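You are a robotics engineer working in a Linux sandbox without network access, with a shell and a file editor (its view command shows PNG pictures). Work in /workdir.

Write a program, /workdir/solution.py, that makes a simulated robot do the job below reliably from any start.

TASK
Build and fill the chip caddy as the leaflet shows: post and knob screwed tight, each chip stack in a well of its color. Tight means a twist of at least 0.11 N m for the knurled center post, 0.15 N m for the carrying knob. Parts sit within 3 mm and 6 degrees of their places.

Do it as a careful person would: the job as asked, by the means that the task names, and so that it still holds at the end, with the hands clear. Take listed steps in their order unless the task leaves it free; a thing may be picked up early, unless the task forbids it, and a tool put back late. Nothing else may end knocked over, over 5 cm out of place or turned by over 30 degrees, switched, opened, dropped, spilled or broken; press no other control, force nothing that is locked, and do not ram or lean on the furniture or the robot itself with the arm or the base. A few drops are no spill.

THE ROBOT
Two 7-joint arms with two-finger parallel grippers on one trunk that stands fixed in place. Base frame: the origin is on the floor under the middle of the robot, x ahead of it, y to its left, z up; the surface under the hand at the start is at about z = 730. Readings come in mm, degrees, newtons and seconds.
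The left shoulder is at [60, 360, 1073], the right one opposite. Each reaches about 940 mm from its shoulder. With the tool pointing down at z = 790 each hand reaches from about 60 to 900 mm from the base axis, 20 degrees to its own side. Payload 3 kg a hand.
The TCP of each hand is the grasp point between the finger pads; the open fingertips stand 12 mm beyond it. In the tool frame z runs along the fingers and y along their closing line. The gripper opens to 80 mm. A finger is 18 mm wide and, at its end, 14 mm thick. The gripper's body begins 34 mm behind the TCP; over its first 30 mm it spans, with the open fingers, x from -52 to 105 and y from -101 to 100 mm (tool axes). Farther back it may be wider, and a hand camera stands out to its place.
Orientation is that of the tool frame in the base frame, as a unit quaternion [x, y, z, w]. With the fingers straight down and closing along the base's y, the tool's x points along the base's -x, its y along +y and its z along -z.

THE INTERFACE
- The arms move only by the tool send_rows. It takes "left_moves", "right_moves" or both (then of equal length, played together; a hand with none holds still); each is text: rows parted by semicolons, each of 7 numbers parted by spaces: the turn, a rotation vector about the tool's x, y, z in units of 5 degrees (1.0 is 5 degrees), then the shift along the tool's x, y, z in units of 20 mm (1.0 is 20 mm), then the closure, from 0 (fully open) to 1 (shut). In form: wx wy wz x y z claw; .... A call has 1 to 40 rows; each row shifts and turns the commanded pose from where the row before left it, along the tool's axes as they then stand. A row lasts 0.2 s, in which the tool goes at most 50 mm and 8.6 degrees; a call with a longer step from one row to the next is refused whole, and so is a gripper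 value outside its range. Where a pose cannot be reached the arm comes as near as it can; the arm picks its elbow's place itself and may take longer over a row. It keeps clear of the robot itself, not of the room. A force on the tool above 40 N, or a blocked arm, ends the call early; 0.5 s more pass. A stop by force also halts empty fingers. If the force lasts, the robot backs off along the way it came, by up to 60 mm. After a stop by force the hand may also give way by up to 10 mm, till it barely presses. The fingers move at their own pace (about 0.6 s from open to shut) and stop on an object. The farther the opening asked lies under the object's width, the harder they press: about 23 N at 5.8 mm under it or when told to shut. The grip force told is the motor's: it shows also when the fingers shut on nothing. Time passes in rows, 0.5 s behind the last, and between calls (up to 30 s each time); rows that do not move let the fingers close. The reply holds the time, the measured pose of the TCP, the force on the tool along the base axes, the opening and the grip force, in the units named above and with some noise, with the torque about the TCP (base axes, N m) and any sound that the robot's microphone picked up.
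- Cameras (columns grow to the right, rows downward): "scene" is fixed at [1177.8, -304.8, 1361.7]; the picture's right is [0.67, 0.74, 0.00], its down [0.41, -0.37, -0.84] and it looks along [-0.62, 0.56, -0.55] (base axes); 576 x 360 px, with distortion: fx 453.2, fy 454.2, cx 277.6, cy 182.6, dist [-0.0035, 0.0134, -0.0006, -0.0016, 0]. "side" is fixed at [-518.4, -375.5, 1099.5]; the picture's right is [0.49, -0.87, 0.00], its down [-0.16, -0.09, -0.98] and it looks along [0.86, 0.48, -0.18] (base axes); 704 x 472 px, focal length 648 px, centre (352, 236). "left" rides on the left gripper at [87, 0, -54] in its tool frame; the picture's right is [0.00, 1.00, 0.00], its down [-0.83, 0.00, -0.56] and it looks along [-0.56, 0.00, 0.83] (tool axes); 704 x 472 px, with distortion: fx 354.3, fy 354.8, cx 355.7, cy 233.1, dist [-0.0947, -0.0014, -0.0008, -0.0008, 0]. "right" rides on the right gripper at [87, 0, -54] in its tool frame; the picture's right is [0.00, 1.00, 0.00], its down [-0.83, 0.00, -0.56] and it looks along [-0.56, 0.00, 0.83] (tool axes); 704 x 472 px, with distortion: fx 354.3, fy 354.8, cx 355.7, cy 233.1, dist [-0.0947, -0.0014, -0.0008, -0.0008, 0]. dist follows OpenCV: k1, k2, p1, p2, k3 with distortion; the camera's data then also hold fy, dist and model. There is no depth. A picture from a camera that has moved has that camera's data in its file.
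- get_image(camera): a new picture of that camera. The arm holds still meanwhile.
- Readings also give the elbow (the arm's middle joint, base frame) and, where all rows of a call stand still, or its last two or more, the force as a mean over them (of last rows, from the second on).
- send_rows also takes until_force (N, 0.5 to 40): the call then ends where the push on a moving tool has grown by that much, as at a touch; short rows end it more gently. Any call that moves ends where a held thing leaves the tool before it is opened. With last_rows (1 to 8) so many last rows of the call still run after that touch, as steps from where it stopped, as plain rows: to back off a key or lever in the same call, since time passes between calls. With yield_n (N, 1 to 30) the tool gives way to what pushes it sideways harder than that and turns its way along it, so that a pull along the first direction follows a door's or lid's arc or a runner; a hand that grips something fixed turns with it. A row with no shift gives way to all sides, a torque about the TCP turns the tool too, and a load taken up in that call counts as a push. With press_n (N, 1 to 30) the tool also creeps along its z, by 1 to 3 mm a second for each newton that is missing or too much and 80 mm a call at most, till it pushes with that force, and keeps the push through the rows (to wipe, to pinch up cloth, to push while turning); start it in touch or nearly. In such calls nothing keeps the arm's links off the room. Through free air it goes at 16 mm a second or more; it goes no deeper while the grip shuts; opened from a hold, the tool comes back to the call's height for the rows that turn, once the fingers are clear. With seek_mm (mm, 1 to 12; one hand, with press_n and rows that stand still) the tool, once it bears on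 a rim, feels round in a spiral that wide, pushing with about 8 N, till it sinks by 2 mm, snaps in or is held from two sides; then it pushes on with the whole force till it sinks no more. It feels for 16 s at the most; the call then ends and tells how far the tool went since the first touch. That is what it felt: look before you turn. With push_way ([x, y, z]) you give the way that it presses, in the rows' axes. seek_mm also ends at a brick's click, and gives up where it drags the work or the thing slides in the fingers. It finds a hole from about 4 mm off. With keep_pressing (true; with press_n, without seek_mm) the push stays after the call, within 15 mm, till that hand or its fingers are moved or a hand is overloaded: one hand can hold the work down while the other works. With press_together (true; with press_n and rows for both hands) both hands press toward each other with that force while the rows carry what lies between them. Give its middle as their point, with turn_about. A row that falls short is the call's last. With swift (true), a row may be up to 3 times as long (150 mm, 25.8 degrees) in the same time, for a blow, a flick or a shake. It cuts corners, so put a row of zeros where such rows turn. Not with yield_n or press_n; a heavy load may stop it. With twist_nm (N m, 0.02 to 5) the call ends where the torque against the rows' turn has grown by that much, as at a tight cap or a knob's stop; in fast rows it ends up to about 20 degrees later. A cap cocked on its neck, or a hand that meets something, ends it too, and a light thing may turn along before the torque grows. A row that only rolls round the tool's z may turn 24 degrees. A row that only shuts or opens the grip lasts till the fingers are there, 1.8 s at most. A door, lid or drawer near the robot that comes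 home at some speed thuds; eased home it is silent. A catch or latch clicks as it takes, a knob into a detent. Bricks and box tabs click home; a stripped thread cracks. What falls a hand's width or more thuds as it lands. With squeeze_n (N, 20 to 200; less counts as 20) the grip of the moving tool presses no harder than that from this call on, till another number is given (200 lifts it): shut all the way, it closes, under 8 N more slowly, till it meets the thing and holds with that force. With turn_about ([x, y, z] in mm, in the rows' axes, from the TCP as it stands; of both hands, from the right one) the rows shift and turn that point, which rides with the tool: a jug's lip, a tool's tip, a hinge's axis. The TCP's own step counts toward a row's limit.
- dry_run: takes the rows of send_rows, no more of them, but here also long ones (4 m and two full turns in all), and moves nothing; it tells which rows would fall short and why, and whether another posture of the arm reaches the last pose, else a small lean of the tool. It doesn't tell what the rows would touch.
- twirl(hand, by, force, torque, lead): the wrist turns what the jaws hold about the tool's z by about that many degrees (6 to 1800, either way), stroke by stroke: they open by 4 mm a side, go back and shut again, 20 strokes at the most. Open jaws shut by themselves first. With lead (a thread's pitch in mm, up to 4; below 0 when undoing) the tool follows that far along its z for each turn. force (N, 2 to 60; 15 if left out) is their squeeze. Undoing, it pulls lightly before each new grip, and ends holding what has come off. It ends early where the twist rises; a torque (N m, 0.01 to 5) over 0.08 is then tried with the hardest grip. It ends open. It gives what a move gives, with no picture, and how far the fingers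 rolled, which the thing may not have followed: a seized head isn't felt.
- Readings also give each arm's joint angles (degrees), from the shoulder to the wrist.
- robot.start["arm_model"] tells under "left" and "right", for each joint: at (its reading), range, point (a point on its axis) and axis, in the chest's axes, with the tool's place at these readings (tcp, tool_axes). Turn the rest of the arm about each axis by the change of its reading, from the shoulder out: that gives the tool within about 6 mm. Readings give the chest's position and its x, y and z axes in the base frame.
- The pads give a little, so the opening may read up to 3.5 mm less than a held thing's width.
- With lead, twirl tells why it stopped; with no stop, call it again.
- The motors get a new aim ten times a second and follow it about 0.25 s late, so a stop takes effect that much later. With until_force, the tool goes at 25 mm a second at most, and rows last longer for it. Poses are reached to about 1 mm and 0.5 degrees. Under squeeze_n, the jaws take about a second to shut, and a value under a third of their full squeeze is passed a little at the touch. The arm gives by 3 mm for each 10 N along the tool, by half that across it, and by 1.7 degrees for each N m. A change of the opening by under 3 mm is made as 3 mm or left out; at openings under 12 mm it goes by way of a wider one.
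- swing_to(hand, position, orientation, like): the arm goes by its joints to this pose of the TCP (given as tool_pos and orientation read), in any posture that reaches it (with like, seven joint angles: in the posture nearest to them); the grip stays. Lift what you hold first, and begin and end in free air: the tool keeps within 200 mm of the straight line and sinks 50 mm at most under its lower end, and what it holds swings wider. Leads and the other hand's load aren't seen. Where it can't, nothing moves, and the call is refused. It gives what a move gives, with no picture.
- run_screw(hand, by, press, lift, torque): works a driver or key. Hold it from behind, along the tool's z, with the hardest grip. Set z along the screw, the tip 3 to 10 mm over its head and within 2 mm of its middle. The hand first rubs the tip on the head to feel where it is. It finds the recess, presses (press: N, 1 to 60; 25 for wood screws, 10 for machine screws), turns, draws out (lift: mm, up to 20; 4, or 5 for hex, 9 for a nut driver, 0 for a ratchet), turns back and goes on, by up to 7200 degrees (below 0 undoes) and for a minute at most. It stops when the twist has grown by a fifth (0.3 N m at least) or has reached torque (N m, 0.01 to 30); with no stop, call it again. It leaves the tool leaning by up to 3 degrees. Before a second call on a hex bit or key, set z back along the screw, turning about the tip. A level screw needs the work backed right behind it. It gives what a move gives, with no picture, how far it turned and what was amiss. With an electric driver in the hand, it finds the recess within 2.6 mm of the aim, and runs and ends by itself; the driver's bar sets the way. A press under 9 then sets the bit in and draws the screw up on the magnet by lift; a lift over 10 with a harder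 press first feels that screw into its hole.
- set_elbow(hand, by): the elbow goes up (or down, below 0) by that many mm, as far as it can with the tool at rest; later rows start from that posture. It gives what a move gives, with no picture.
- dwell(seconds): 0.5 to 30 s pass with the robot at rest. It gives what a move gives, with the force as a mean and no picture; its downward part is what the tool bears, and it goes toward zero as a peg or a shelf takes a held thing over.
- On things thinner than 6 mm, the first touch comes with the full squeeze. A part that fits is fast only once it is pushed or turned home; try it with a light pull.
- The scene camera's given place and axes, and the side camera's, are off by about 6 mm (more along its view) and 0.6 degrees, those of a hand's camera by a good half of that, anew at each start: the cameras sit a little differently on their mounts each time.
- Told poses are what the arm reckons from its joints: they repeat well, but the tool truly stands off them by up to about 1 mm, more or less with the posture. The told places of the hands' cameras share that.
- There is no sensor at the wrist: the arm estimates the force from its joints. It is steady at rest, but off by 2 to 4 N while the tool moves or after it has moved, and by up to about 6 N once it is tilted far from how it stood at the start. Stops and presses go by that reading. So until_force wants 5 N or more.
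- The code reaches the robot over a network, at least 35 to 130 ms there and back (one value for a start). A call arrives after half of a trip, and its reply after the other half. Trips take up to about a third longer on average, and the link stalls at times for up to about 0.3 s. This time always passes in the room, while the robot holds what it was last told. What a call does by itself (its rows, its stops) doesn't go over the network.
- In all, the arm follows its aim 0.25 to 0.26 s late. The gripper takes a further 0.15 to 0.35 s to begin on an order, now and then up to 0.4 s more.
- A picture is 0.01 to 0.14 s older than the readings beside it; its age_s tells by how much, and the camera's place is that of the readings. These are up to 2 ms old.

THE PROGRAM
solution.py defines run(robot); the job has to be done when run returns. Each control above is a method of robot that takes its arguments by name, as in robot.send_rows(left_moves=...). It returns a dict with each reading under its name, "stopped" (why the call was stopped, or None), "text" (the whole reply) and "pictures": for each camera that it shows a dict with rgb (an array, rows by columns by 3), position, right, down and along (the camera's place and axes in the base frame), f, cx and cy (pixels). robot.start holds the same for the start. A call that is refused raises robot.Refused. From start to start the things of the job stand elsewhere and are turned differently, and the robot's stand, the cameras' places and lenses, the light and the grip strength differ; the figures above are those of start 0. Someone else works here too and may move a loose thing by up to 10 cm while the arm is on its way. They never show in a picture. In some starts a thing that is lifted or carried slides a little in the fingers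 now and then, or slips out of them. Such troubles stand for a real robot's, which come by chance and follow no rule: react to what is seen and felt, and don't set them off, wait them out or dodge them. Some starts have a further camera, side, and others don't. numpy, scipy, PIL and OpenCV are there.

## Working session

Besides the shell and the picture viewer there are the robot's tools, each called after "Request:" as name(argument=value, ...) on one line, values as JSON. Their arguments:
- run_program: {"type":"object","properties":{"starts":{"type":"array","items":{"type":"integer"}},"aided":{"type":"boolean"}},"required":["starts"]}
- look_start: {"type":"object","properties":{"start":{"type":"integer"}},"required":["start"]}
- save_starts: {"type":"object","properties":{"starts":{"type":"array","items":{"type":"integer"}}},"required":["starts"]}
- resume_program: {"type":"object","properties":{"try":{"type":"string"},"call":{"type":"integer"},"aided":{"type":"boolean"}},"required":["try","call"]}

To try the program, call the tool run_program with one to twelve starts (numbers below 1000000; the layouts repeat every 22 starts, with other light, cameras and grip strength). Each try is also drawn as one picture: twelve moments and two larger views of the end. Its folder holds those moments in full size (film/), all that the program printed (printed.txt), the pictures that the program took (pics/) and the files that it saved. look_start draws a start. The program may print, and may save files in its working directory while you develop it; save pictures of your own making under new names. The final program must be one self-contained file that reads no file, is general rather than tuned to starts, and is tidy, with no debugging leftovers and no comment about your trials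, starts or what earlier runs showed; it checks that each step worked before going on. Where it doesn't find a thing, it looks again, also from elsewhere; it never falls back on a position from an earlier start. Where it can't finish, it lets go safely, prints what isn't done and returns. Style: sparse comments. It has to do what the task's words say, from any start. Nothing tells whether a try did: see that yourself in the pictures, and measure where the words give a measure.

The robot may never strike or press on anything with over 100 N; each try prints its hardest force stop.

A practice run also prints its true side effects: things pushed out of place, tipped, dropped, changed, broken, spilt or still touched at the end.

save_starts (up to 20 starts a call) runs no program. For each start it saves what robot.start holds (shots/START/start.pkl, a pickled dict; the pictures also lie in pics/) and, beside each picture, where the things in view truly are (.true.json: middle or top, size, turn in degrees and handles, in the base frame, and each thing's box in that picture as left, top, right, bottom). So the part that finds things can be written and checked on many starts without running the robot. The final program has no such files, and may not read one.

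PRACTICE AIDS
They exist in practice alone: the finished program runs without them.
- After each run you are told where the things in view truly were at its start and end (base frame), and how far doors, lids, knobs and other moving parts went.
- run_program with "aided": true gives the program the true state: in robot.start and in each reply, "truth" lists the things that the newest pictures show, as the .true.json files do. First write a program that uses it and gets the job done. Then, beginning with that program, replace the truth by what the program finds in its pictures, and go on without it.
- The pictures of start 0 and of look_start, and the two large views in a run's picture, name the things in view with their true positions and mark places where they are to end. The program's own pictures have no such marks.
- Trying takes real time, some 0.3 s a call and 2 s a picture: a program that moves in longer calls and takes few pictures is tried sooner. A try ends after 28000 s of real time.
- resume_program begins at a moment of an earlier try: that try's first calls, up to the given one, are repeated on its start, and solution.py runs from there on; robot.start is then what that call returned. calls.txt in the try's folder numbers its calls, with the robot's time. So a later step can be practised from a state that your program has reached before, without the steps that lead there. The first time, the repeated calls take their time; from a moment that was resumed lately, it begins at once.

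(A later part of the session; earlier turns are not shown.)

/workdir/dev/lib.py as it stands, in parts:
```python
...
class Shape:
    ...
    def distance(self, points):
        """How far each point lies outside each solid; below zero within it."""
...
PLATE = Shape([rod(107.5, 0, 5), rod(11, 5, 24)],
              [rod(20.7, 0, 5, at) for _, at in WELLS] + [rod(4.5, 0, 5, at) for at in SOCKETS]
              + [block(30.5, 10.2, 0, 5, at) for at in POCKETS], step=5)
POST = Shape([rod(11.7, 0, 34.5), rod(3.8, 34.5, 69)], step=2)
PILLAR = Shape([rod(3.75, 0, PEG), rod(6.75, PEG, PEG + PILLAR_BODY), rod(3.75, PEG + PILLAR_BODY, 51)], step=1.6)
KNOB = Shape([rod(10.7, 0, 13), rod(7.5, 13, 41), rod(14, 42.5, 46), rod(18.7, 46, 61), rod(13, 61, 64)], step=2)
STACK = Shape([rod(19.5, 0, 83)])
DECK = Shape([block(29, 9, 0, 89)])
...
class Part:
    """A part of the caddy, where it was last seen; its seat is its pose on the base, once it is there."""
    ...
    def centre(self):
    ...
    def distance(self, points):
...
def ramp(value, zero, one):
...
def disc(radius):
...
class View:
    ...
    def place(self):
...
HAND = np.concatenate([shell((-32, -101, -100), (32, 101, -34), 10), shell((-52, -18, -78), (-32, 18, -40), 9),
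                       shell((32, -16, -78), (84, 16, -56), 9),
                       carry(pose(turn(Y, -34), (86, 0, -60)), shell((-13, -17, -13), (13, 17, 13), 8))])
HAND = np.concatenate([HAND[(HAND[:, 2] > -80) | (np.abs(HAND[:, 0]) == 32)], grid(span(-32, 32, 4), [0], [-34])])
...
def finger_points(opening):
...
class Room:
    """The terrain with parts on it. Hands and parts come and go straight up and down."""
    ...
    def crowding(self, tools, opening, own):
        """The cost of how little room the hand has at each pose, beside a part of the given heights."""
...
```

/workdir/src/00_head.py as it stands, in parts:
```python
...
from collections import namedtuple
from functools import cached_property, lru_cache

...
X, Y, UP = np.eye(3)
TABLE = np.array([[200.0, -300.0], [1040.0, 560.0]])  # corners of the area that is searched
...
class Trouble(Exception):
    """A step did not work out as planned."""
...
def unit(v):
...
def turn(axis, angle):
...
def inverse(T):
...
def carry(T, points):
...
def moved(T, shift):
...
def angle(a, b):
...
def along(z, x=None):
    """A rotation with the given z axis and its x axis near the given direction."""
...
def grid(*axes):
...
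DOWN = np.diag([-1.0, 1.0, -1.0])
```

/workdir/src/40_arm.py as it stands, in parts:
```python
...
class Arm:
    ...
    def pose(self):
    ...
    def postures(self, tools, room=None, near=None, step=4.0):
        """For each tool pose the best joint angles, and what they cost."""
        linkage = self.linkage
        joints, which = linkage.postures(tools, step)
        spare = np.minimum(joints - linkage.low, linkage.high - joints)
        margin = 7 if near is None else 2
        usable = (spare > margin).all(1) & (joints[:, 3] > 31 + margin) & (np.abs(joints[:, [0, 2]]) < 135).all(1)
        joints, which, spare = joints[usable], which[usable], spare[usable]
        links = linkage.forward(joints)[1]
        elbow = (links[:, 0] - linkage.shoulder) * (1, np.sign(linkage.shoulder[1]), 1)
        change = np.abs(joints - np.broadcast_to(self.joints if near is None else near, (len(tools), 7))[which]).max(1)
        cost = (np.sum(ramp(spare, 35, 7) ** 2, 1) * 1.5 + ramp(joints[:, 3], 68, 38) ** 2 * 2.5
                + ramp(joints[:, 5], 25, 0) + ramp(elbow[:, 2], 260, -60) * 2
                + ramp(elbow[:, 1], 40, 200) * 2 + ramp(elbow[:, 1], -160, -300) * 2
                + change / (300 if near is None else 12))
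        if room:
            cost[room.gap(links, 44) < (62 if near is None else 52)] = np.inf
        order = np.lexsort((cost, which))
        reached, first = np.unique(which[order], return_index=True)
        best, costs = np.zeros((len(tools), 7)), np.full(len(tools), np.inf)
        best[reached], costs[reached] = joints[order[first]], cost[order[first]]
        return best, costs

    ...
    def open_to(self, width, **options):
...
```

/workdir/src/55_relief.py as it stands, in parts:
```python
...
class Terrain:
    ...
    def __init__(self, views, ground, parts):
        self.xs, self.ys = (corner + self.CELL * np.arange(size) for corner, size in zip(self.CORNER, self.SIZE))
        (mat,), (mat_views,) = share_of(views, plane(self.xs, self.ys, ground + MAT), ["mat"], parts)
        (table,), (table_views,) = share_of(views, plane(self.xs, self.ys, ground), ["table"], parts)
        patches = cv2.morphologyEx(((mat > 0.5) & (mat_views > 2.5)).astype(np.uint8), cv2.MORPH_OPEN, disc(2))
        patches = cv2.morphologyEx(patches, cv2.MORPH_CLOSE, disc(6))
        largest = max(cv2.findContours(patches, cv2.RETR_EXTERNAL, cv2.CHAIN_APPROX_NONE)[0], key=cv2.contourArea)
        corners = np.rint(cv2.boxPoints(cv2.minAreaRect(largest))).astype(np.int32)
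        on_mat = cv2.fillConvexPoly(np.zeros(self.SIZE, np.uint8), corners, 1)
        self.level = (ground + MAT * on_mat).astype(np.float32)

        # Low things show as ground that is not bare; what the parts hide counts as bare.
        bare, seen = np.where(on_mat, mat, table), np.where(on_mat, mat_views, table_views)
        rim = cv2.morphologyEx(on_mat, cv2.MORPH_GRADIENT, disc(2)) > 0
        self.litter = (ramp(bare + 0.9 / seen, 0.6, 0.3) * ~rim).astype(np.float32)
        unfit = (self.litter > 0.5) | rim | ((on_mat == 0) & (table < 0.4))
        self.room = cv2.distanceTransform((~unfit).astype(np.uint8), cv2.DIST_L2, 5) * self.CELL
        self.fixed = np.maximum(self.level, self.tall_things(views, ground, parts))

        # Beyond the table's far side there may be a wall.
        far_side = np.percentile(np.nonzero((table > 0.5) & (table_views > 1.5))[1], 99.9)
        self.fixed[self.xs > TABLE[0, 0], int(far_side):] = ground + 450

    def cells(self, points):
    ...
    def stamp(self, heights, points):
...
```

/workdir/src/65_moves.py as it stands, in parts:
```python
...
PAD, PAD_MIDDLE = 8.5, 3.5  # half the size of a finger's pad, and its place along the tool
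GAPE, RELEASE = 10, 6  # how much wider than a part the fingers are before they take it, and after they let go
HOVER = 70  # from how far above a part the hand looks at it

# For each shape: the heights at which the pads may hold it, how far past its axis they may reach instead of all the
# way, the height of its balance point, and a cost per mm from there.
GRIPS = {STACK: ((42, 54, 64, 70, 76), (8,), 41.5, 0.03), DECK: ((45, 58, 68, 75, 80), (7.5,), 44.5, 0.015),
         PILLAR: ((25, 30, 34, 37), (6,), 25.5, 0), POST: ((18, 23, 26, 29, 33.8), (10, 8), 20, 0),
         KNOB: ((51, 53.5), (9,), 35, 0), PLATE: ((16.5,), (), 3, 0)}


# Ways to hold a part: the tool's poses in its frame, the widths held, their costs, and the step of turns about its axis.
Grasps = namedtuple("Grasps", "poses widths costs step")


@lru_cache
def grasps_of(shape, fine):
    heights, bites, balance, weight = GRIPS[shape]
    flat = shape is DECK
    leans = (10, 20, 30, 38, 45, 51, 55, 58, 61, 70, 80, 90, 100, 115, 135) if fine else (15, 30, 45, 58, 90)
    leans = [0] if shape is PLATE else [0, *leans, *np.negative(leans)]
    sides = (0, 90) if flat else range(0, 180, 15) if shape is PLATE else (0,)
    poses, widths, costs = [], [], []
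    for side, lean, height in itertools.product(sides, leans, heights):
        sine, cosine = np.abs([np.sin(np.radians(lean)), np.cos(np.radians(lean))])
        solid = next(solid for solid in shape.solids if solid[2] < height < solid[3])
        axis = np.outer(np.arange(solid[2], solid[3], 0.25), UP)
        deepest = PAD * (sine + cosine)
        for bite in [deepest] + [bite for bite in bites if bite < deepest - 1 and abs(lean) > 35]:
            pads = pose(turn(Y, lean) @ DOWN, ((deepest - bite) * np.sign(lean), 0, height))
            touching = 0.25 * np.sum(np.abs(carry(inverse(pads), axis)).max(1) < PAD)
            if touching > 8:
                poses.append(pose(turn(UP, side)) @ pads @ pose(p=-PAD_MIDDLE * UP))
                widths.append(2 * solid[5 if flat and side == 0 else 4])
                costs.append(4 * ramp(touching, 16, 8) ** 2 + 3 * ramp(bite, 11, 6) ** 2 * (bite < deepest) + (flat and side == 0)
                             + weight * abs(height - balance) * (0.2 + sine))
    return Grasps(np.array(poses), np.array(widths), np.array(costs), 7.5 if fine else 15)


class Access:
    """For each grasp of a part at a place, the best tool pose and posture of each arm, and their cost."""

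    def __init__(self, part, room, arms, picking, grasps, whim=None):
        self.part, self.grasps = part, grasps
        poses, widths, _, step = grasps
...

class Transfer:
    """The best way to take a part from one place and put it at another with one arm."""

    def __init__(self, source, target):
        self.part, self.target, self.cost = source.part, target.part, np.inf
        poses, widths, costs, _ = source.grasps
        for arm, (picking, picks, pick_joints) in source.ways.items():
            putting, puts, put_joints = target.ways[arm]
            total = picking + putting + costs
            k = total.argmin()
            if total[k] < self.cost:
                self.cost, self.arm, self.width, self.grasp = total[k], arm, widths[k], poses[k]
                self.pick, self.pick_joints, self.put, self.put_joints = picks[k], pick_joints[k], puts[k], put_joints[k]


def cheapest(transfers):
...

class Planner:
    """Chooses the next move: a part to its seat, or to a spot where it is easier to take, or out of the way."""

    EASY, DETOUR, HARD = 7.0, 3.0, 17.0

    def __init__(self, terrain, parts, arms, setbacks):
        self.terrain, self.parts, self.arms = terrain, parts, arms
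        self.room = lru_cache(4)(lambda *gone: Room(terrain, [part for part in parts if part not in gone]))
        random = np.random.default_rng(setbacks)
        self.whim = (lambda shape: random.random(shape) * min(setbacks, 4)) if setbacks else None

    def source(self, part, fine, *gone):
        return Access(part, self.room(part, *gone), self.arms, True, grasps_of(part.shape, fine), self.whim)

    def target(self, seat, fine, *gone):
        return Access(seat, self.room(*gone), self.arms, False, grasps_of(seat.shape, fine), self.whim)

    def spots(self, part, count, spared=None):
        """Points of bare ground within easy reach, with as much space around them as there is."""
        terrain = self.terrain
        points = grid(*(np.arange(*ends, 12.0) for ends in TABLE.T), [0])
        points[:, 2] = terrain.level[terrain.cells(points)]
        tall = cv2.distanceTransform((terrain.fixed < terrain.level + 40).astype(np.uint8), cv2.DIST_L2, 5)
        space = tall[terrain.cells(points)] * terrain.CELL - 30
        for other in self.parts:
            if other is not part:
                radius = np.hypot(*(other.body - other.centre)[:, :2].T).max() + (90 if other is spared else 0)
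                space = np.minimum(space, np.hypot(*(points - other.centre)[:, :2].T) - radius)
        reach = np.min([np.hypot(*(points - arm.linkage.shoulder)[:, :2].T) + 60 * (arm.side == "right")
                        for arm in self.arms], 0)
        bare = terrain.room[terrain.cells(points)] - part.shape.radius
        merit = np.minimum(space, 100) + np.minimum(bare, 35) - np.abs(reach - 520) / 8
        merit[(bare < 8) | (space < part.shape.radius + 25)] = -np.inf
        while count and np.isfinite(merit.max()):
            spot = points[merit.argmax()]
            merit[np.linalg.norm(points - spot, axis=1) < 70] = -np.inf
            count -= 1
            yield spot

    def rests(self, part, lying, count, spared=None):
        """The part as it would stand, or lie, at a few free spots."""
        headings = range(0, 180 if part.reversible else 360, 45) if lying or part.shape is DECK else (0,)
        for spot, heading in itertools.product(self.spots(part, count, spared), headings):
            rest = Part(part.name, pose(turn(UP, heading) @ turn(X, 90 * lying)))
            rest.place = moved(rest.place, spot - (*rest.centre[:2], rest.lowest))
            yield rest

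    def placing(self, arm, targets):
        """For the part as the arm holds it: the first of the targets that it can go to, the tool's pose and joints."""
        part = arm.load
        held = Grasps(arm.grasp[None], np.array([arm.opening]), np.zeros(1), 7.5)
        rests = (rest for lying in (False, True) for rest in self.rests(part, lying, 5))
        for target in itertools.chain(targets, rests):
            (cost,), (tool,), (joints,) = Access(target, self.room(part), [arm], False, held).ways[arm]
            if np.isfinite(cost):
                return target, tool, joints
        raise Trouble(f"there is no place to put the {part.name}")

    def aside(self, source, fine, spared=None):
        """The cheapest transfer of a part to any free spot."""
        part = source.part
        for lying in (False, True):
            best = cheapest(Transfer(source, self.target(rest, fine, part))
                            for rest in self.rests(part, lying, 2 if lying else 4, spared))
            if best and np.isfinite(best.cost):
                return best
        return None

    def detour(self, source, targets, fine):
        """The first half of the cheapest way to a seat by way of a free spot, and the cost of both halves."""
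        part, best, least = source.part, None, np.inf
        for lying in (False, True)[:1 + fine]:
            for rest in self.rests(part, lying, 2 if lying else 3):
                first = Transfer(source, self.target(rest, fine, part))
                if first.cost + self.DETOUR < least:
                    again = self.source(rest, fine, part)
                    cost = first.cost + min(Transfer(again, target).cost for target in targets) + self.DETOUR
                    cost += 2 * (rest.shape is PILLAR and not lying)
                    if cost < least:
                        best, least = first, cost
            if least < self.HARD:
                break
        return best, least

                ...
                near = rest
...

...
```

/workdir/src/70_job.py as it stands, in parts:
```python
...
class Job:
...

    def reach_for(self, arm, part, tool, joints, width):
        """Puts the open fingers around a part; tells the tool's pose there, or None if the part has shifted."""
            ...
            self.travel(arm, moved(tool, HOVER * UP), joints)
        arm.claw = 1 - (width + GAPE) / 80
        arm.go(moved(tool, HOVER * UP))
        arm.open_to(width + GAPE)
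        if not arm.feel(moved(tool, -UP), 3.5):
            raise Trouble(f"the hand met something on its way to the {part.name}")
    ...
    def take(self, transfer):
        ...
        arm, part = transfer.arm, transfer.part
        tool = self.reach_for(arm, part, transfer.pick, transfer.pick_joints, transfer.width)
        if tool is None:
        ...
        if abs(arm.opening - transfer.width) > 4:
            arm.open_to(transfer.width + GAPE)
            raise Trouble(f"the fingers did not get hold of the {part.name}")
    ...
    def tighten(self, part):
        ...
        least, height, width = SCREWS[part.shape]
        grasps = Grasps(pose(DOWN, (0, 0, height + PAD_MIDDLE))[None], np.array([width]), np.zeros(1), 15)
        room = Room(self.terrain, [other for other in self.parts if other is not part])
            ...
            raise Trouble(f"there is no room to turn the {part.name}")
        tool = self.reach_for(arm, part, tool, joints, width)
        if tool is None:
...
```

```bash
cd /workdir; python3 - <<'E'
p='/workdir/src/65_moves.py'; s=open(p).read()
a=s.index("# For each shape: the heights"); b=s.index("class Transfer:")
s=s[:a]+'''# For each shape: the heights at which the pads may hold it, how far past its axis they may reach instead of all the
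# way, the height of its balance point, and a cost per mm from there.
GRIPS = {STACK: ((42, 54, 64, 70, 76), (8,), 41.5, 0.03), DECK: ((45, 58, 68, 75, 80), (7.5,), 44.5, 0.015),
         PILLAR: ((25, 30, 34, 37), (6, 4.5), 25.5, 0), POST: ((12, 18, 25, 29, 33.8, 47, 58), (10, 8, 4.5), 20, 0.04),
         KNOB: ((27, 51, 53.5), (9, 5), 35, 0), PLATE: ((16.5,), (), 3, 0)}

# Ways to hold a part: the tool's poses in its frame, the widths held, how much wider the fingers come, and the costs.
Grasps = namedtuple("Grasps", "poses widths gapes costs")


def one_grasp(place, width):
    return Grasps(place[None], np.array([width]), np.array([GAPE]), np.zeros(1))


@lru_cache
def grasps_of(shape, fine):
    heights, bites, balance, weight = GRIPS[shape]
    flat = shape is DECK
    leans = (12, 25, 38, 45, 52, 58, 64, 70, 76, 82, 90, 100, 115, 135) if fine else (15, 30, 45, 60, 75, 90)
    leans = [0] if shape is PLATE else [0, *leans, *np.negative(leans)]
    sides = (0, 90) if flat else range(0, 180, 15) if shape is PLATE else (0,)
    found = []
    for side, lean, height in itertools.product(sides, leans, heights):
        sine, cosine = np.abs([np.sin(np.radians(lean)), np.cos(np.radians(lean))])
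        solid = next(solid for solid in shape.solids if solid[2] < height < solid[3])
        width = 2 * solid[5 if flat and side == 0 else 4]
        axis = np.outer(np.arange(solid[2], solid[3], 0.25), UP)
        deepest = PAD * (sine + cosine)
        for bite in [deepest] + [bite for bite in bites if bite < deepest - 1 and abs(lean) > 35]:
            pads = pose(turn(Y, lean) @ DOWN, ((deepest - bite) * np.sign(lean), 0, height))
            tool = pose(turn(UP, side)) @ pads @ pose(p=-PAD_MIDDLE * UP)
            touching = 0.25 * np.sum(np.abs(carry(inverse(pads), axis)).max(1) < PAD)
            if touching > 8 and shape.distance(carry(tool, np.r_[HAND, finger_points(width + 2)])).min() > 0.5:
                cost = (4 * ramp(touching, 16, 8) ** 2 + (flat and side == 0) + weight * abs(height - balance) * (0.2 + sine)
                        + (bite < deepest) * (3 * ramp(bite, 11, 6) ** 2 + 3 * ramp(bite, 6, 4.5)))
                found += [(tool, width, GAPE, cost), (tool, width, GAPE / 2, cost + 4)][:1 + (fine and abs(lean) > 70)]
    return Grasps(*map(np.array, zip(*found)))


class Access:
    """For each grasp of a part at a place, the best tool pose and posture of each arm, and their cost."""

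    def __init__(self, part, room, arms, picking, grasps, step=7.5, whim=None, among=True):
        self.part, self.grasps = part, grasps
        frame, spins = part.place, np.arange(0.0, 360, 180 if part.shape in (DECK, PLATE) else step)
        if len(spins) > 2 and part.tilt > 2:
            frame = pose(along(frame[:3, 2], UP), frame[:3, 3])
        frames = frame @ pose(turn(UP, spins))
        if picking and part.reversible:
            frames = np.concatenate([frames, frames @ part.shape.reversal])
        tools = frames[None] @ grasps.poses[:, None]
        tilt = angle(tools[..., :3, 2], -UP)
        roll = np.abs(angle(tools[..., :3, 1], UP) - 90)
        cost = np.where((tilt < 92) & (roll < 24) & np.reshape(among, (-1, 1)),
                        (0.5 if picking else 1) * (tilt / 45) ** 2 + roll / 8, np.inf)
        if whim:
            cost += whim(cost.shape)
        own = np.zeros(room.terrain.SIZE, np.float32)
        if picking:
            room.terrain.stamp(own, part.body)
        openings = grasps.widths + (grasps.gapes if picking else RELEASE)
        for opening in np.unique(openings):
            chosen = np.argwhere(np.isfinite(cost) & (openings == opening)[:, None])
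            for some in np.array_split(chosen, len(chosen) // 300 + 1):
                cost[tuple(some.T)] += room.crowding(tools[tuple(some.T)], opening, own)

        # Poses that differ by only a few mm share one look at the arm's posture.
        chosen = np.isfinite(cost)
        keys = np.c_[tools[chosen][:, :3, :2].reshape(-1, 6) * 50, tools[chosen][:, :3, 3] / 12].round()
        _, first, alike = np.unique(keys, axis=0, return_index=True, return_inverse=True)
        distinct, self.ways = tools[chosen][first], {}
        for arm in arms:
            joints, total = np.zeros(cost.shape + (7,)), cost.copy()
            found, strain = arm.postures(distinct, room, step=10)

            # Close to the shoulder the hand may be unable to rise.
            cramped = np.flatnonzero(np.isfinite(strain) & ((found[:, 3] > 135) | (found[:, 5] < 0)))
            higher, _ = arm.postures(moved(distinct[cramped], (HOVER + 20) * UP), room, found[cramped], 10)
            strain[cramped[np.abs(higher - found[cramped]).max(1) > 50]] = np.inf
            joints[chosen] = found[alike]
            total[chosen] += strain[alike] + 0.35 * (arm.side == "right")
            best = np.arange(len(cost)), total.argmin(1)
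            self.ways[arm] = total[best], tools[best], joints[best]
        self.costs = np.min([way[0] for way in self.ways.values()], 0) + grasps.costs
        self.cost = self.costs.min()


'''+s[b:]
s=s.replace("        poses, widths, costs, _ = source.grasps\n","        poses, widths, gapes, costs = source.grasps\n")
s=s.replace("self.cost, self.arm, self.width, self.grasp = total[k], arm, widths[k], poses[k]","self.cost, self.arm, self.grasp, self.width, self.gape = total[k], arm, poses[k], widths[k], gapes[k]")
a=s.index("class Planner:")
s=s[:a]+'''class Planner:
    """Chooses the next move: a part to its seat, or to a spot where it is easier to take, or out of the way."""

    EASY, DETOUR, HARD = 7.0, 3.0, 19.0

    def __init__(self, terrain, parts, arms, setbacks):
        self.terrain, self.parts, self.arms = terrain, parts, arms
        self.room = lru_cache(4)(lambda *gone: Room(terrain, [part for part in parts if part not in gone]))
        random = np.random.default_rng(setbacks)
        self.whim = (lambda shape: random.random(shape) * min(setbacks, 4)) if setbacks else None

    def access(self, part, picking, fine, gone, among=True):
        return Access(part, self.room(*gone), self.arms, picking, grasps_of(part.shape, fine),
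                      7.5 if fine and (picking or part.seat is not None) else 15, self.whim, among)

    def source(self, part, fine, *gone):
        return self.access(part, True, fine, (part, *gone))

    def shift(self, source, rest, fine):
        """The cheapest transfer to a free spot."""
        transfer = Transfer(source, self.access(rest, False, fine, (source.part,), np.isfinite(source.costs)))
        transfer.cost += self.risk(rest)
        return transfer

    def risk(self, rest):
        """The cost of the chance that a part topples, or rolls off the table."""
        if rest.shape is DECK or rest.tilt < 45:
            return 1.5 * (rest.shape is PILLAR)
        way = rest.centre + np.outer(np.arange(-70, 71, 7), unit(np.cross(rest.place[:3, 2], UP)))
        return 1 + 4 * np.any(~self.terrain.firm[self.terrain.cells(way)])

    def spots(self, part, count, spared=None):
        """Points of bare ground within easy reach, with as much space around them as there is."""
        terrain = self.terrain
        points = grid(*(np.arange(*ends, 12.0) for ends in TABLE.T), [0])
        points[:, 2] = terrain.level[terrain.cells(points)]
        tall = cv2.distanceTransform((terrain.fixed < terrain.level + 40).astype(np.uint8), cv2.DIST_L2, 5)
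        space = tall[terrain.cells(points)] * terrain.CELL - 30
        for other in self.parts:
            if other is not part:
                radius = np.hypot(*(other.body - other.centre)[:, :2].T).max() + (90 if other is spared else 0)
                space = np.minimum(space, np.hypot(*(points - other.centre)[:, :2].T) - radius)
        reach = np.min([np.hypot(*(points - arm.linkage.shoulder)[:, :2].T) + 60 * (arm.side == "right")
                        for arm in self.arms], 0)
        bare = terrain.room[terrain.cells(points)] - part.shape.radius
        merit = (np.minimum(space, 90) + np.minimum(bare, 30) - ((reach - 520) / 35) ** 2
                 + 20 * (points[:, 2] > points[:, 2].min()))
        merit[(bare < 8) | (space < part.shape.radius + 25) | (reach > 780)] = -np.inf
        while count and np.isfinite(merit.max()):
            spot = points[merit.argmax()]
            merit[np.linalg.norm(points - spot, axis=1) < 60] = -np.inf
            count -= 1
            yield spot

    def rests(self, part, lying, count, spared=None):
        """The part as it would stand, or lie, at a few free spots."""
        headings = range(0, 180 if part.reversible else 360, 45) if lying or part.shape is DECK else (0,)
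        for spot, heading in itertools.product(self.spots(part, count, spared), headings):
            rest = Part(part.name, pose(turn(UP, heading) @ turn(X, lying * (80 if part.shape is KNOB else 90))))
            rest.place = moved(rest.place, spot - (*rest.centre[:2], rest.lowest))
            if np.ptp(self.terrain.level[self.terrain.cells(rest.body)]) < 1:
                yield rest

    def placing(self, arm, targets):
        """For the part as the arm holds it: the first of the targets that it can go to, the tool's pose and joints."""
        part = arm.load
        standing, lying = (self.rests(part, lying, 5) for lying in (False, True))
        for target in itertools.chain(targets, standing, sorted(lying, key=self.risk)):
            (cost,), (tool,), (joints,) = Access(target, self.room(part), [arm], False,
                                                 one_grasp(arm.grasp, arm.opening)).ways[arm]
            if np.isfinite(cost):
                return target, tool, joints
        raise Trouble(f"there is no place to put the {part.name}")

    def aside(self, source, fine, spared=None):
        """The cheapest transfer of a part to any free spot."""
        for lying in (False, True) if np.isfinite(source.cost) else ():
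            best = cheapest(self.shift(source, rest, fine) for rest in self.rests(source.part, lying, 4, spared))
            if best and np.isfinite(best.cost):
                return best
        return None

    def detour(self, source, targets, fine, limit):
        """The first move of the cheapest way to a seat by way of free spots, and the cost of the whole way."""
        part, best, stands = source.part, None, []
        for rest in self.rests(part, False, 4):
            plain = self.source(rest, False, part)
            onward = min(Transfer(plain, target(False)).cost for target in targets) + self.risk(rest) + self.DETOUR
            if onward + source.cost < limit:
                stands.append((self.access(rest, False, fine, (part,)), onward))
        for stand, onward in stands:
            first = Transfer(source, stand)
            if first.cost + onward < limit:
                best, limit = first, first.cost + onward
        ends = stands + [(target(fine), 0) for target in targets]
        for rest in self.rests(part, True, 4) if fine and part.tilt > 45 and ends else ():
            if source.cost + self.risk(rest) + 2 * self.DETOUR < limit:
                first = self.shift(source, rest, fine)
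                if first.cost + 2 * self.DETOUR < limit:
                    again = self.source(rest, fine, part)
                    cost = first.cost + self.DETOUR + min(Transfer(again, end).cost + onward for end, onward in ends)
                    if cost < limit:
                        best, limit = first, cost
        return best, limit

    def clearing(self, part, depth=2):
        """A transfer that takes one of the part's neighbours out of the hand's way."""
        near = sorted((other for other in self.parts if other is not part and other.shape.size < 100
                       and other.seat is None and np.linalg.norm(other.centre - part.centre) < 190),
                      key=lambda other: -np.linalg.norm(other.centre - part.centre))
        limit = self.source(part, True, *near).cost + 3
        if not np.isfinite(limit):
            return None
        for other in near:
            rest = [gone for gone in near if gone is not other]
            if self.source(part, True, *rest).cost < limit:
                near = rest
        for fine in (False, True):
            best = cheapest(filter(None, (self.aside(self.source(other, fine), fine, part) for other in near)))
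            if best:
                return best
        return cheapest(filter(None, (self.clearing(other, depth - 1) for other in near if depth)))

    def next_move(self, parts, seats):
        """The next transfer toward filling the seats with the parts."""
        best, least = None, np.inf
        gone = parts if len(parts) == 1 else ()
        targets = [lru_cache(partial(self.access, seat, False, gone=gone)) for seat in seats]
        for fine in (False, True):
            sources = [self.source(part, fine) for part in parts]
            table = [[Transfer(source, target(fine)) if source.part.name == seat.name else None
                      for seat, target in zip(seats, targets)] for source in sources]
            pairs = linear_sum_assignment([[min(t.cost, 20) if t else 99 for t in row] for row in table])
            direct = cheapest(filter(None, (table[i][j] for i, j in zip(*pairs))))
            if direct.cost < least:
                best, least = direct, direct.cost
            for source in sorted(sources, key=lambda source: source.cost):
                if least > self.EASY and source.cost + self.DETOUR + 2 < least:
                    own = [target for seat, target in zip(seats, targets) if seat.name == source.part.name]
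                    first, least = self.detour(source, own, fine, least)
                    best = first or best
            if least < self.EASY:
                break
        if least > self.HARD:
            best = cheapest(filter(None, map(self.clearing, parts))) or best
        if best is None:
            raise Trouble(f"there is no way to bring the {parts[0].name} to its place")
        return best
'''
open(p,'w').write(s)
p='/workdir/src/00_head.py'; s=open(p).read()
s=s.replace("import cached_property, lru_cache","import cached_property, lru_cache, partial"); open(p,'w').write(s)
p='/workdir/src/55_relief.py'; s=open(p).read()
s=s.replace('''        self.room = cv2''','''        self.firm = cv2.morphologyEx((on_mat | (table > 0.4)).astype(np.uint8), cv2.MORPH_CLOSE, disc(12)) > 0
        self.room = cv2'''); open(p,'w').write(s)
p='/workdir/src/40_arm.py'; s=open(p).read()
s=s.replace("(joints[:, 3] > 31 + margin)","(joints[:, 3] > 20 + margin)").replace("ramp(joints[:, 3], 68, 38) ** 2 * 2.5","ramp(joints[:, 3], 68, 27) ** 3 * 6"); open(p,'w').write(s)
p='/workdir/src/70_job.py'; s=open(p).read()
s=s.replace("Grasps(pose(DOWN, (0, 0, height + PAD_MIDDLE))[None], np.array([width]), np.zeros(1), 15)","one_grasp(pose(DOWN, (0, 0, height + PAD_MIDDLE)), width)")
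s=s.replace("def reach_for(self, arm, part, tool, joints, width):","def reach_for(self, arm, part, tool, joints, opening):")
s=s.replace("arm.claw = 1 - (width + GAPE) / 80","arm.claw = 1 - opening / 80").replace("        arm.open_to(width + GAPE)\n","        arm.open_to(opening)\n")
s=s.replace("transfer.pick_joints, transfer.width)","transfer.pick_joints, transfer.width + transfer.gape)").replace("arm.open_to(transfer.width + GAPE)","arm.open_to(transfer.width + transfer.gape)")
s=s.replace("self.reach_for(arm, part, tool, joints, width)","self.reach_for(arm, part, tool, joints, width + GAPE)")
open(p,'w').write(s)
E
python3 dev/build.py; grep -n "ter%d" dev/*.py | head -3; cat dev/t_sweep.py | head -30
```

```text
dev/devtools.py:16:        ter.path=job.terrain=os.path.abspath('ter%d.pkl'%N[0]); pickle.dump(ter,open(ter.path,'wb'))
dev/t_find.py:19:    save(im[80:560,180:700][::-1,::-1],'t%d'%s); pickle.dump(ter,open('/workdir/dev/ter%d.pkl'%s,'wb'))
dev/t_plan.py:10:    return parts,pickle.load(open('/workdir/dev/ter%d.pkl'%s,'rb')),arms_of(s)
from load import *
import time
vs,arms=load(sys.argv[1]); vs=vs[:11]
def prep(v):
    g=cv2.GaussianBlur(np.log(v.rgb.astype(np.float32).mean(2)+8),(0,0),0.8)
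    g=g-cv2.GaussianBlur(g,(0,0),4)
    return g
for v in vs: v.g=prep(v)
def sweep(ref,others,step=2):
    u=np.stack(np.meshgrid(np.arange(0,704,step),np.arange(0,472,step)),-1).astype(float); rays=ref.rays(u).astype(np.float32)
    a=ref.g[::step,::step]; box=lambda x:cv2.blur(x,(7,7)); aa=box(a*a)
    e=ref.eye; zs=e[2]-1/np.linspace(1/(e[2]-715),1/(e[2]-1010),260)
    zs=[715]
    while zs[-1]<1000: zs.append(zs[-1]+(e[2]-zs[-1])**2/(354*110)*0.8)
    zs=np.array(zs); S=[]
    for z in zs:
        P=e+rays*((z-e[2])/np.minimum(rays[...,2:],-1e-3)); sc=[]
        for o in others:
            uv=o.project(P).astype(np.float32); b=cv2.remap(o.g,uv,None,cv2.INTER_LINEAR)
            sc.append(box(a*b)/np.sqrt(aa*box(b*b)+1e-9))
        sc=np.sort(sc,0); S.append(sc[-2:].mean(0))
    S=np.array(S); k=S.argmax(0); return zs[k],S.max(0),len(zs)
ims=[]
for i in (5,9):
    ref=vs[i]; o=sorted([v for v in vs if v is not ref],key=lambda v:np.linalg.norm(v.eye-ref.eye))[:4]
    t=time.time(); z,s,n=sweep(ref,o); print(time.time()-t,n)
    ims+=[ref.rgb,cv2.resize(heat(np.where(s>0.6,z,np.nan),715,900),None,fx=2,fy=2,interpolation=0)]
save(tile(ims,2))
```

```bash
cd /workdir; ls -la src dev; wc -l src/*.py; cat solution.py
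```

```text
dev:
total 160504
drwxr-xr-x 3 agent agent    4096 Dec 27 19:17 .
drwxr-xr-x 9 agent agent    4096 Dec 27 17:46 ..
drwxr-xr-x 2 agent agent    4096 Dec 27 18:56 __pycache__
-rw-r--r-- 1 agent agent     215 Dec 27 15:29 build.py
-rw-r--r-- 1 agent agent   10770 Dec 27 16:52 calib.pkl
-rw-r--r-- 1 agent agent    5439 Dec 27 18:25 devtools.py
-rw-r--r-- 1 agent agent    3186 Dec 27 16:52 found22.pkl
-rw-r--r-- 1 agent agent    3186 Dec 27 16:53 found23.pkl
-rw-r--r-- 1 agent agent    3186 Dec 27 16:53 found24.pkl
-rw-r--r-- 1 agent agent    3186 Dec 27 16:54 found25.pkl
-rw-r--r-- 1 agent agent    3186 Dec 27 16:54 found26.pkl
-rw-r--r-- 1 agent agent    3186 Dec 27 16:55 found27.pkl
-rw-r--r-- 1 agent agent    3186 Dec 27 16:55 found28.pkl
-rw-r--r-- 1 agent agent    3186 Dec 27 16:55 found29.pkl
-rw-r--r-- 1 agent agent    3186 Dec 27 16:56 found30.pkl
-rw-r--r-- 1 agent agent    3186 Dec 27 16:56 found31.pkl
-rw-r--r-- 1 agent agent    3186 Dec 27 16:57 found32.pkl
-rw-r--r-- 1 agent agent    3186 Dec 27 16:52 found33.pkl
-rw-r--r-- 1 agent agent    3186 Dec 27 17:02 found34.pkl
-rw-r--r-- 1 agent agent    3186 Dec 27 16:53 found35.pkl
-rw-r--r-- 1 agent agent    3186 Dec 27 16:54 found36.pkl
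-rw-r--r-- 1 agent agent    3186 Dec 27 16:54 found37.pkl
-rw-r--r-- 1 agent agent    3186 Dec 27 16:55 found38.pkl
-rw-r--r-- 1 agent agent    3186 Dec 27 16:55 found39.pkl
-rw-r--r-- 1 agent agent    3186 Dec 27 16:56 found40.pkl
-rw-r--r-- 1 agent agent    3186 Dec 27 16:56 found41.pkl
-rw-r--r-- 1 agent agent    3186 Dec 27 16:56 found42.pkl
-rw-r--r-- 1 agent agent    3186 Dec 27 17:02 found43.pkl
-rwxr-xr-x 1 agent agent     388 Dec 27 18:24 lg.sh
-rw-r--r-- 1 agent agent   92278 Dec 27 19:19 lib.py
-rw-r--r-- 1 agent agent    3597 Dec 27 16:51 load.py
-rw-r--r-- 1 agent agent     789 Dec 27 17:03 look.py
-rw-r--r-- 1 agent agent    2330 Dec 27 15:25 m1.py
-rw-r--r-- 1 agent agent    3655 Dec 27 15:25 m2.py
-rw-r--r-- 1 agent agent    2638 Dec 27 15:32 m2lib.py
-rw-r--r-- 1 agent agent    1118 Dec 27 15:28 m3.py
-rw-r--r-- 1 agent agent    2814 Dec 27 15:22 meas.py
-rw-r--r-- 1 agent agent     844 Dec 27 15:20 mont.py
-rwxr-xr-x 1 agent agent     477 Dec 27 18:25 res.sh
-rw-r--r-- 1 agent agent     259 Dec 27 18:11 resume_t.py
-rw-r--r-- 1 agent agent     697 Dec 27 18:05 t_008.py
-rw-r--r-- 1 agent agent    1023 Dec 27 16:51 t_base.py
-rw-r--r-- 1 agent agent     431 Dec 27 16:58 t_c.py
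-rw-r--r-- 1 agent agent     538 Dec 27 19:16 t_case.py
-rw-r--r-- 1 agent agent     822 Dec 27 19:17 t_case2.py
-rw-r--r-- 1 agent agent     188 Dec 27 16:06 t_cls.py
-rw-r--r-- 1 agent agent    1874 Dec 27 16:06 t_col.py
-rw-r--r-- 1 agent agent     999 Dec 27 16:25 t_dbg.py
-rw-r--r-- 1 agent agent    1770 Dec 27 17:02 t_find.py
-rw-r--r-- 1 agent agent     699 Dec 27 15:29 t_ik.py
-rw-r--r-- 1 agent agent     424 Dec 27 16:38 t_list.py
-rw-r--r-- 1 agent agent     836 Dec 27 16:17 t_one.py
-rw-r--r-- 1 agent agent     940 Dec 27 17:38 t_pad.py
-rw-r--r-- 1 agent agent    2029 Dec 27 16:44 t_plan.py
-rw-r--r-- 1 agent agent     223 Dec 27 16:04 t_show.py
-rw-r--r-- 1 agent agent     726 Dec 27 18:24 t_sur.py
-rw-r--r-- 1 agent agent    1322 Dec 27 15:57 t_sweep.py
-rw-r--r-- 1 agent agent     563 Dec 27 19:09 t_trav.py
-rw-r--r-- 1 agent agent    1309 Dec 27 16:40 t_why.py
-rw-r--r-- 1 agent agent 7451432 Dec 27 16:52 ter22.pkl
-rw-r--r-- 1 agent agent 7451432 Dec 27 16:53 ter23.pkl
-rw-r--r-- 1 agent agent 7451432 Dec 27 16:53 ter24.pkl
-rw-r--r-- 1 agent agent 7451432 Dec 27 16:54 ter25.pkl
-rw-r--r-- 1 agent agent 7451432 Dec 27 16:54 ter26.pkl
-rw-r--r-- 1 agent agent 7451432 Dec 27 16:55 ter27.pkl
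-rw-r--r-- 1 agent agent 7451432 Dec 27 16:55 ter28.pkl
-rw-r--r-- 1 agent agent 7451432 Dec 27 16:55 ter29.pkl
-rw-r--r-- 1 agent agent 7451432 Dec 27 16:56 ter30.pkl
-rw-r--r-- 1 agent agent 7451432 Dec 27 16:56 ter31.pkl
-rw-r--r-- 1 agent agent 7451432 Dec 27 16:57 ter32.pkl
-rw-r--r-- 1 agent agent 7451432 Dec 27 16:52 ter33.pkl
-rw-r--r-- 1 agent agent 7451432 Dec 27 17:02 ter34.pkl
-rw-r--r-- 1 agent agent 7451432 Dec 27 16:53 ter35.pkl
-rw-r--r-- 1 agent agent 7451432 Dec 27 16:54 ter36.pkl
-rw-r--r-- 1 agent agent 7451432 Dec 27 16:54 ter37.pkl
-rw-r--r-- 1 agent agent 7451432 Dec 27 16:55 ter38.pkl
-rw-r--r-- 1 agent agent 7451432 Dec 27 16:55 ter39.pkl
-rw-r--r-- 1 agent agent 7451432 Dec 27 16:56 ter40.pkl
-rw-r--r-- 1 agent agent 7451432 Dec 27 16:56 ter41.pkl
-rw-r--r-- 1 agent agent 7451432 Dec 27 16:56 ter42.pkl
-rw-r--r-- 1 agent agent 7451432 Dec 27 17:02 ter43.pkl
-rw-r--r-- 1 agent agent    5179 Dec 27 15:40 x0.py

src:
total 120
drwxr-xr-x 2 agent agent  4096 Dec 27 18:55 .
drwxr-xr-x 9 agent agent  4096 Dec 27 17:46 ..
-rw-r--r-- 1 agent agent  3060 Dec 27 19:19 00_head.py
-rw-r--r-- 1 agent agent  8297 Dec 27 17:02 10_shapes.py
-rw-r--r-- 1 agent agent  4463 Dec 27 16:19 20_view.py
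-rw-r--r-- 1 agent agent  5147 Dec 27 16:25 25_fit.py
-rw-r--r-- 1 agent agent  3677 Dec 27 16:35 30_linkage.py
-rw-r--r-- 1 agent agent  7634 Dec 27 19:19 40_arm.py
-rw-r--r-- 1 agent agent 10959 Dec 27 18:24 50_find.py
-rw-r--r-- 1 agent agent  6146 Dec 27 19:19 55_relief.py
-rw-r--r-- 1 agent agent  2989 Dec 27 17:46 60_plan.py
-rw-r--r-- 1 agent agent  3356 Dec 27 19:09 62_route.py
-rw-r--r-- 1 agent agent 14977 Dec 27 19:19 65_moves.py
-rw-r--r-- 1 agent agent 21551 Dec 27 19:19 70_job.py
  108 src/00_head.py
  173 src/10_shapes.py
   97 src/20_view.py
  100 src/25_fit.py
   66 src/30_linkage.py
  157 src/40_arm.py
  200 src/50_find.py
  101 src/55_relief.py
   51 src/60_plan.py
   55 src/62_route.py
  260 src/65_moves.py
  442 src/70_job.py
 1810 total
import sys; sys.path.insert(0,'/workdir/dev')
import lib, devtools as D
from lib import *
def run(robot):
    D.instrument(); D.STOP=lambda s,step: False
    job=D.restore('/workdir/runs/021_start22/ck452.pkl',robot); D.MAXSET[0]=job.setbacks+1
    try: job.finish()
    except D.Stop: print('stopped')
```

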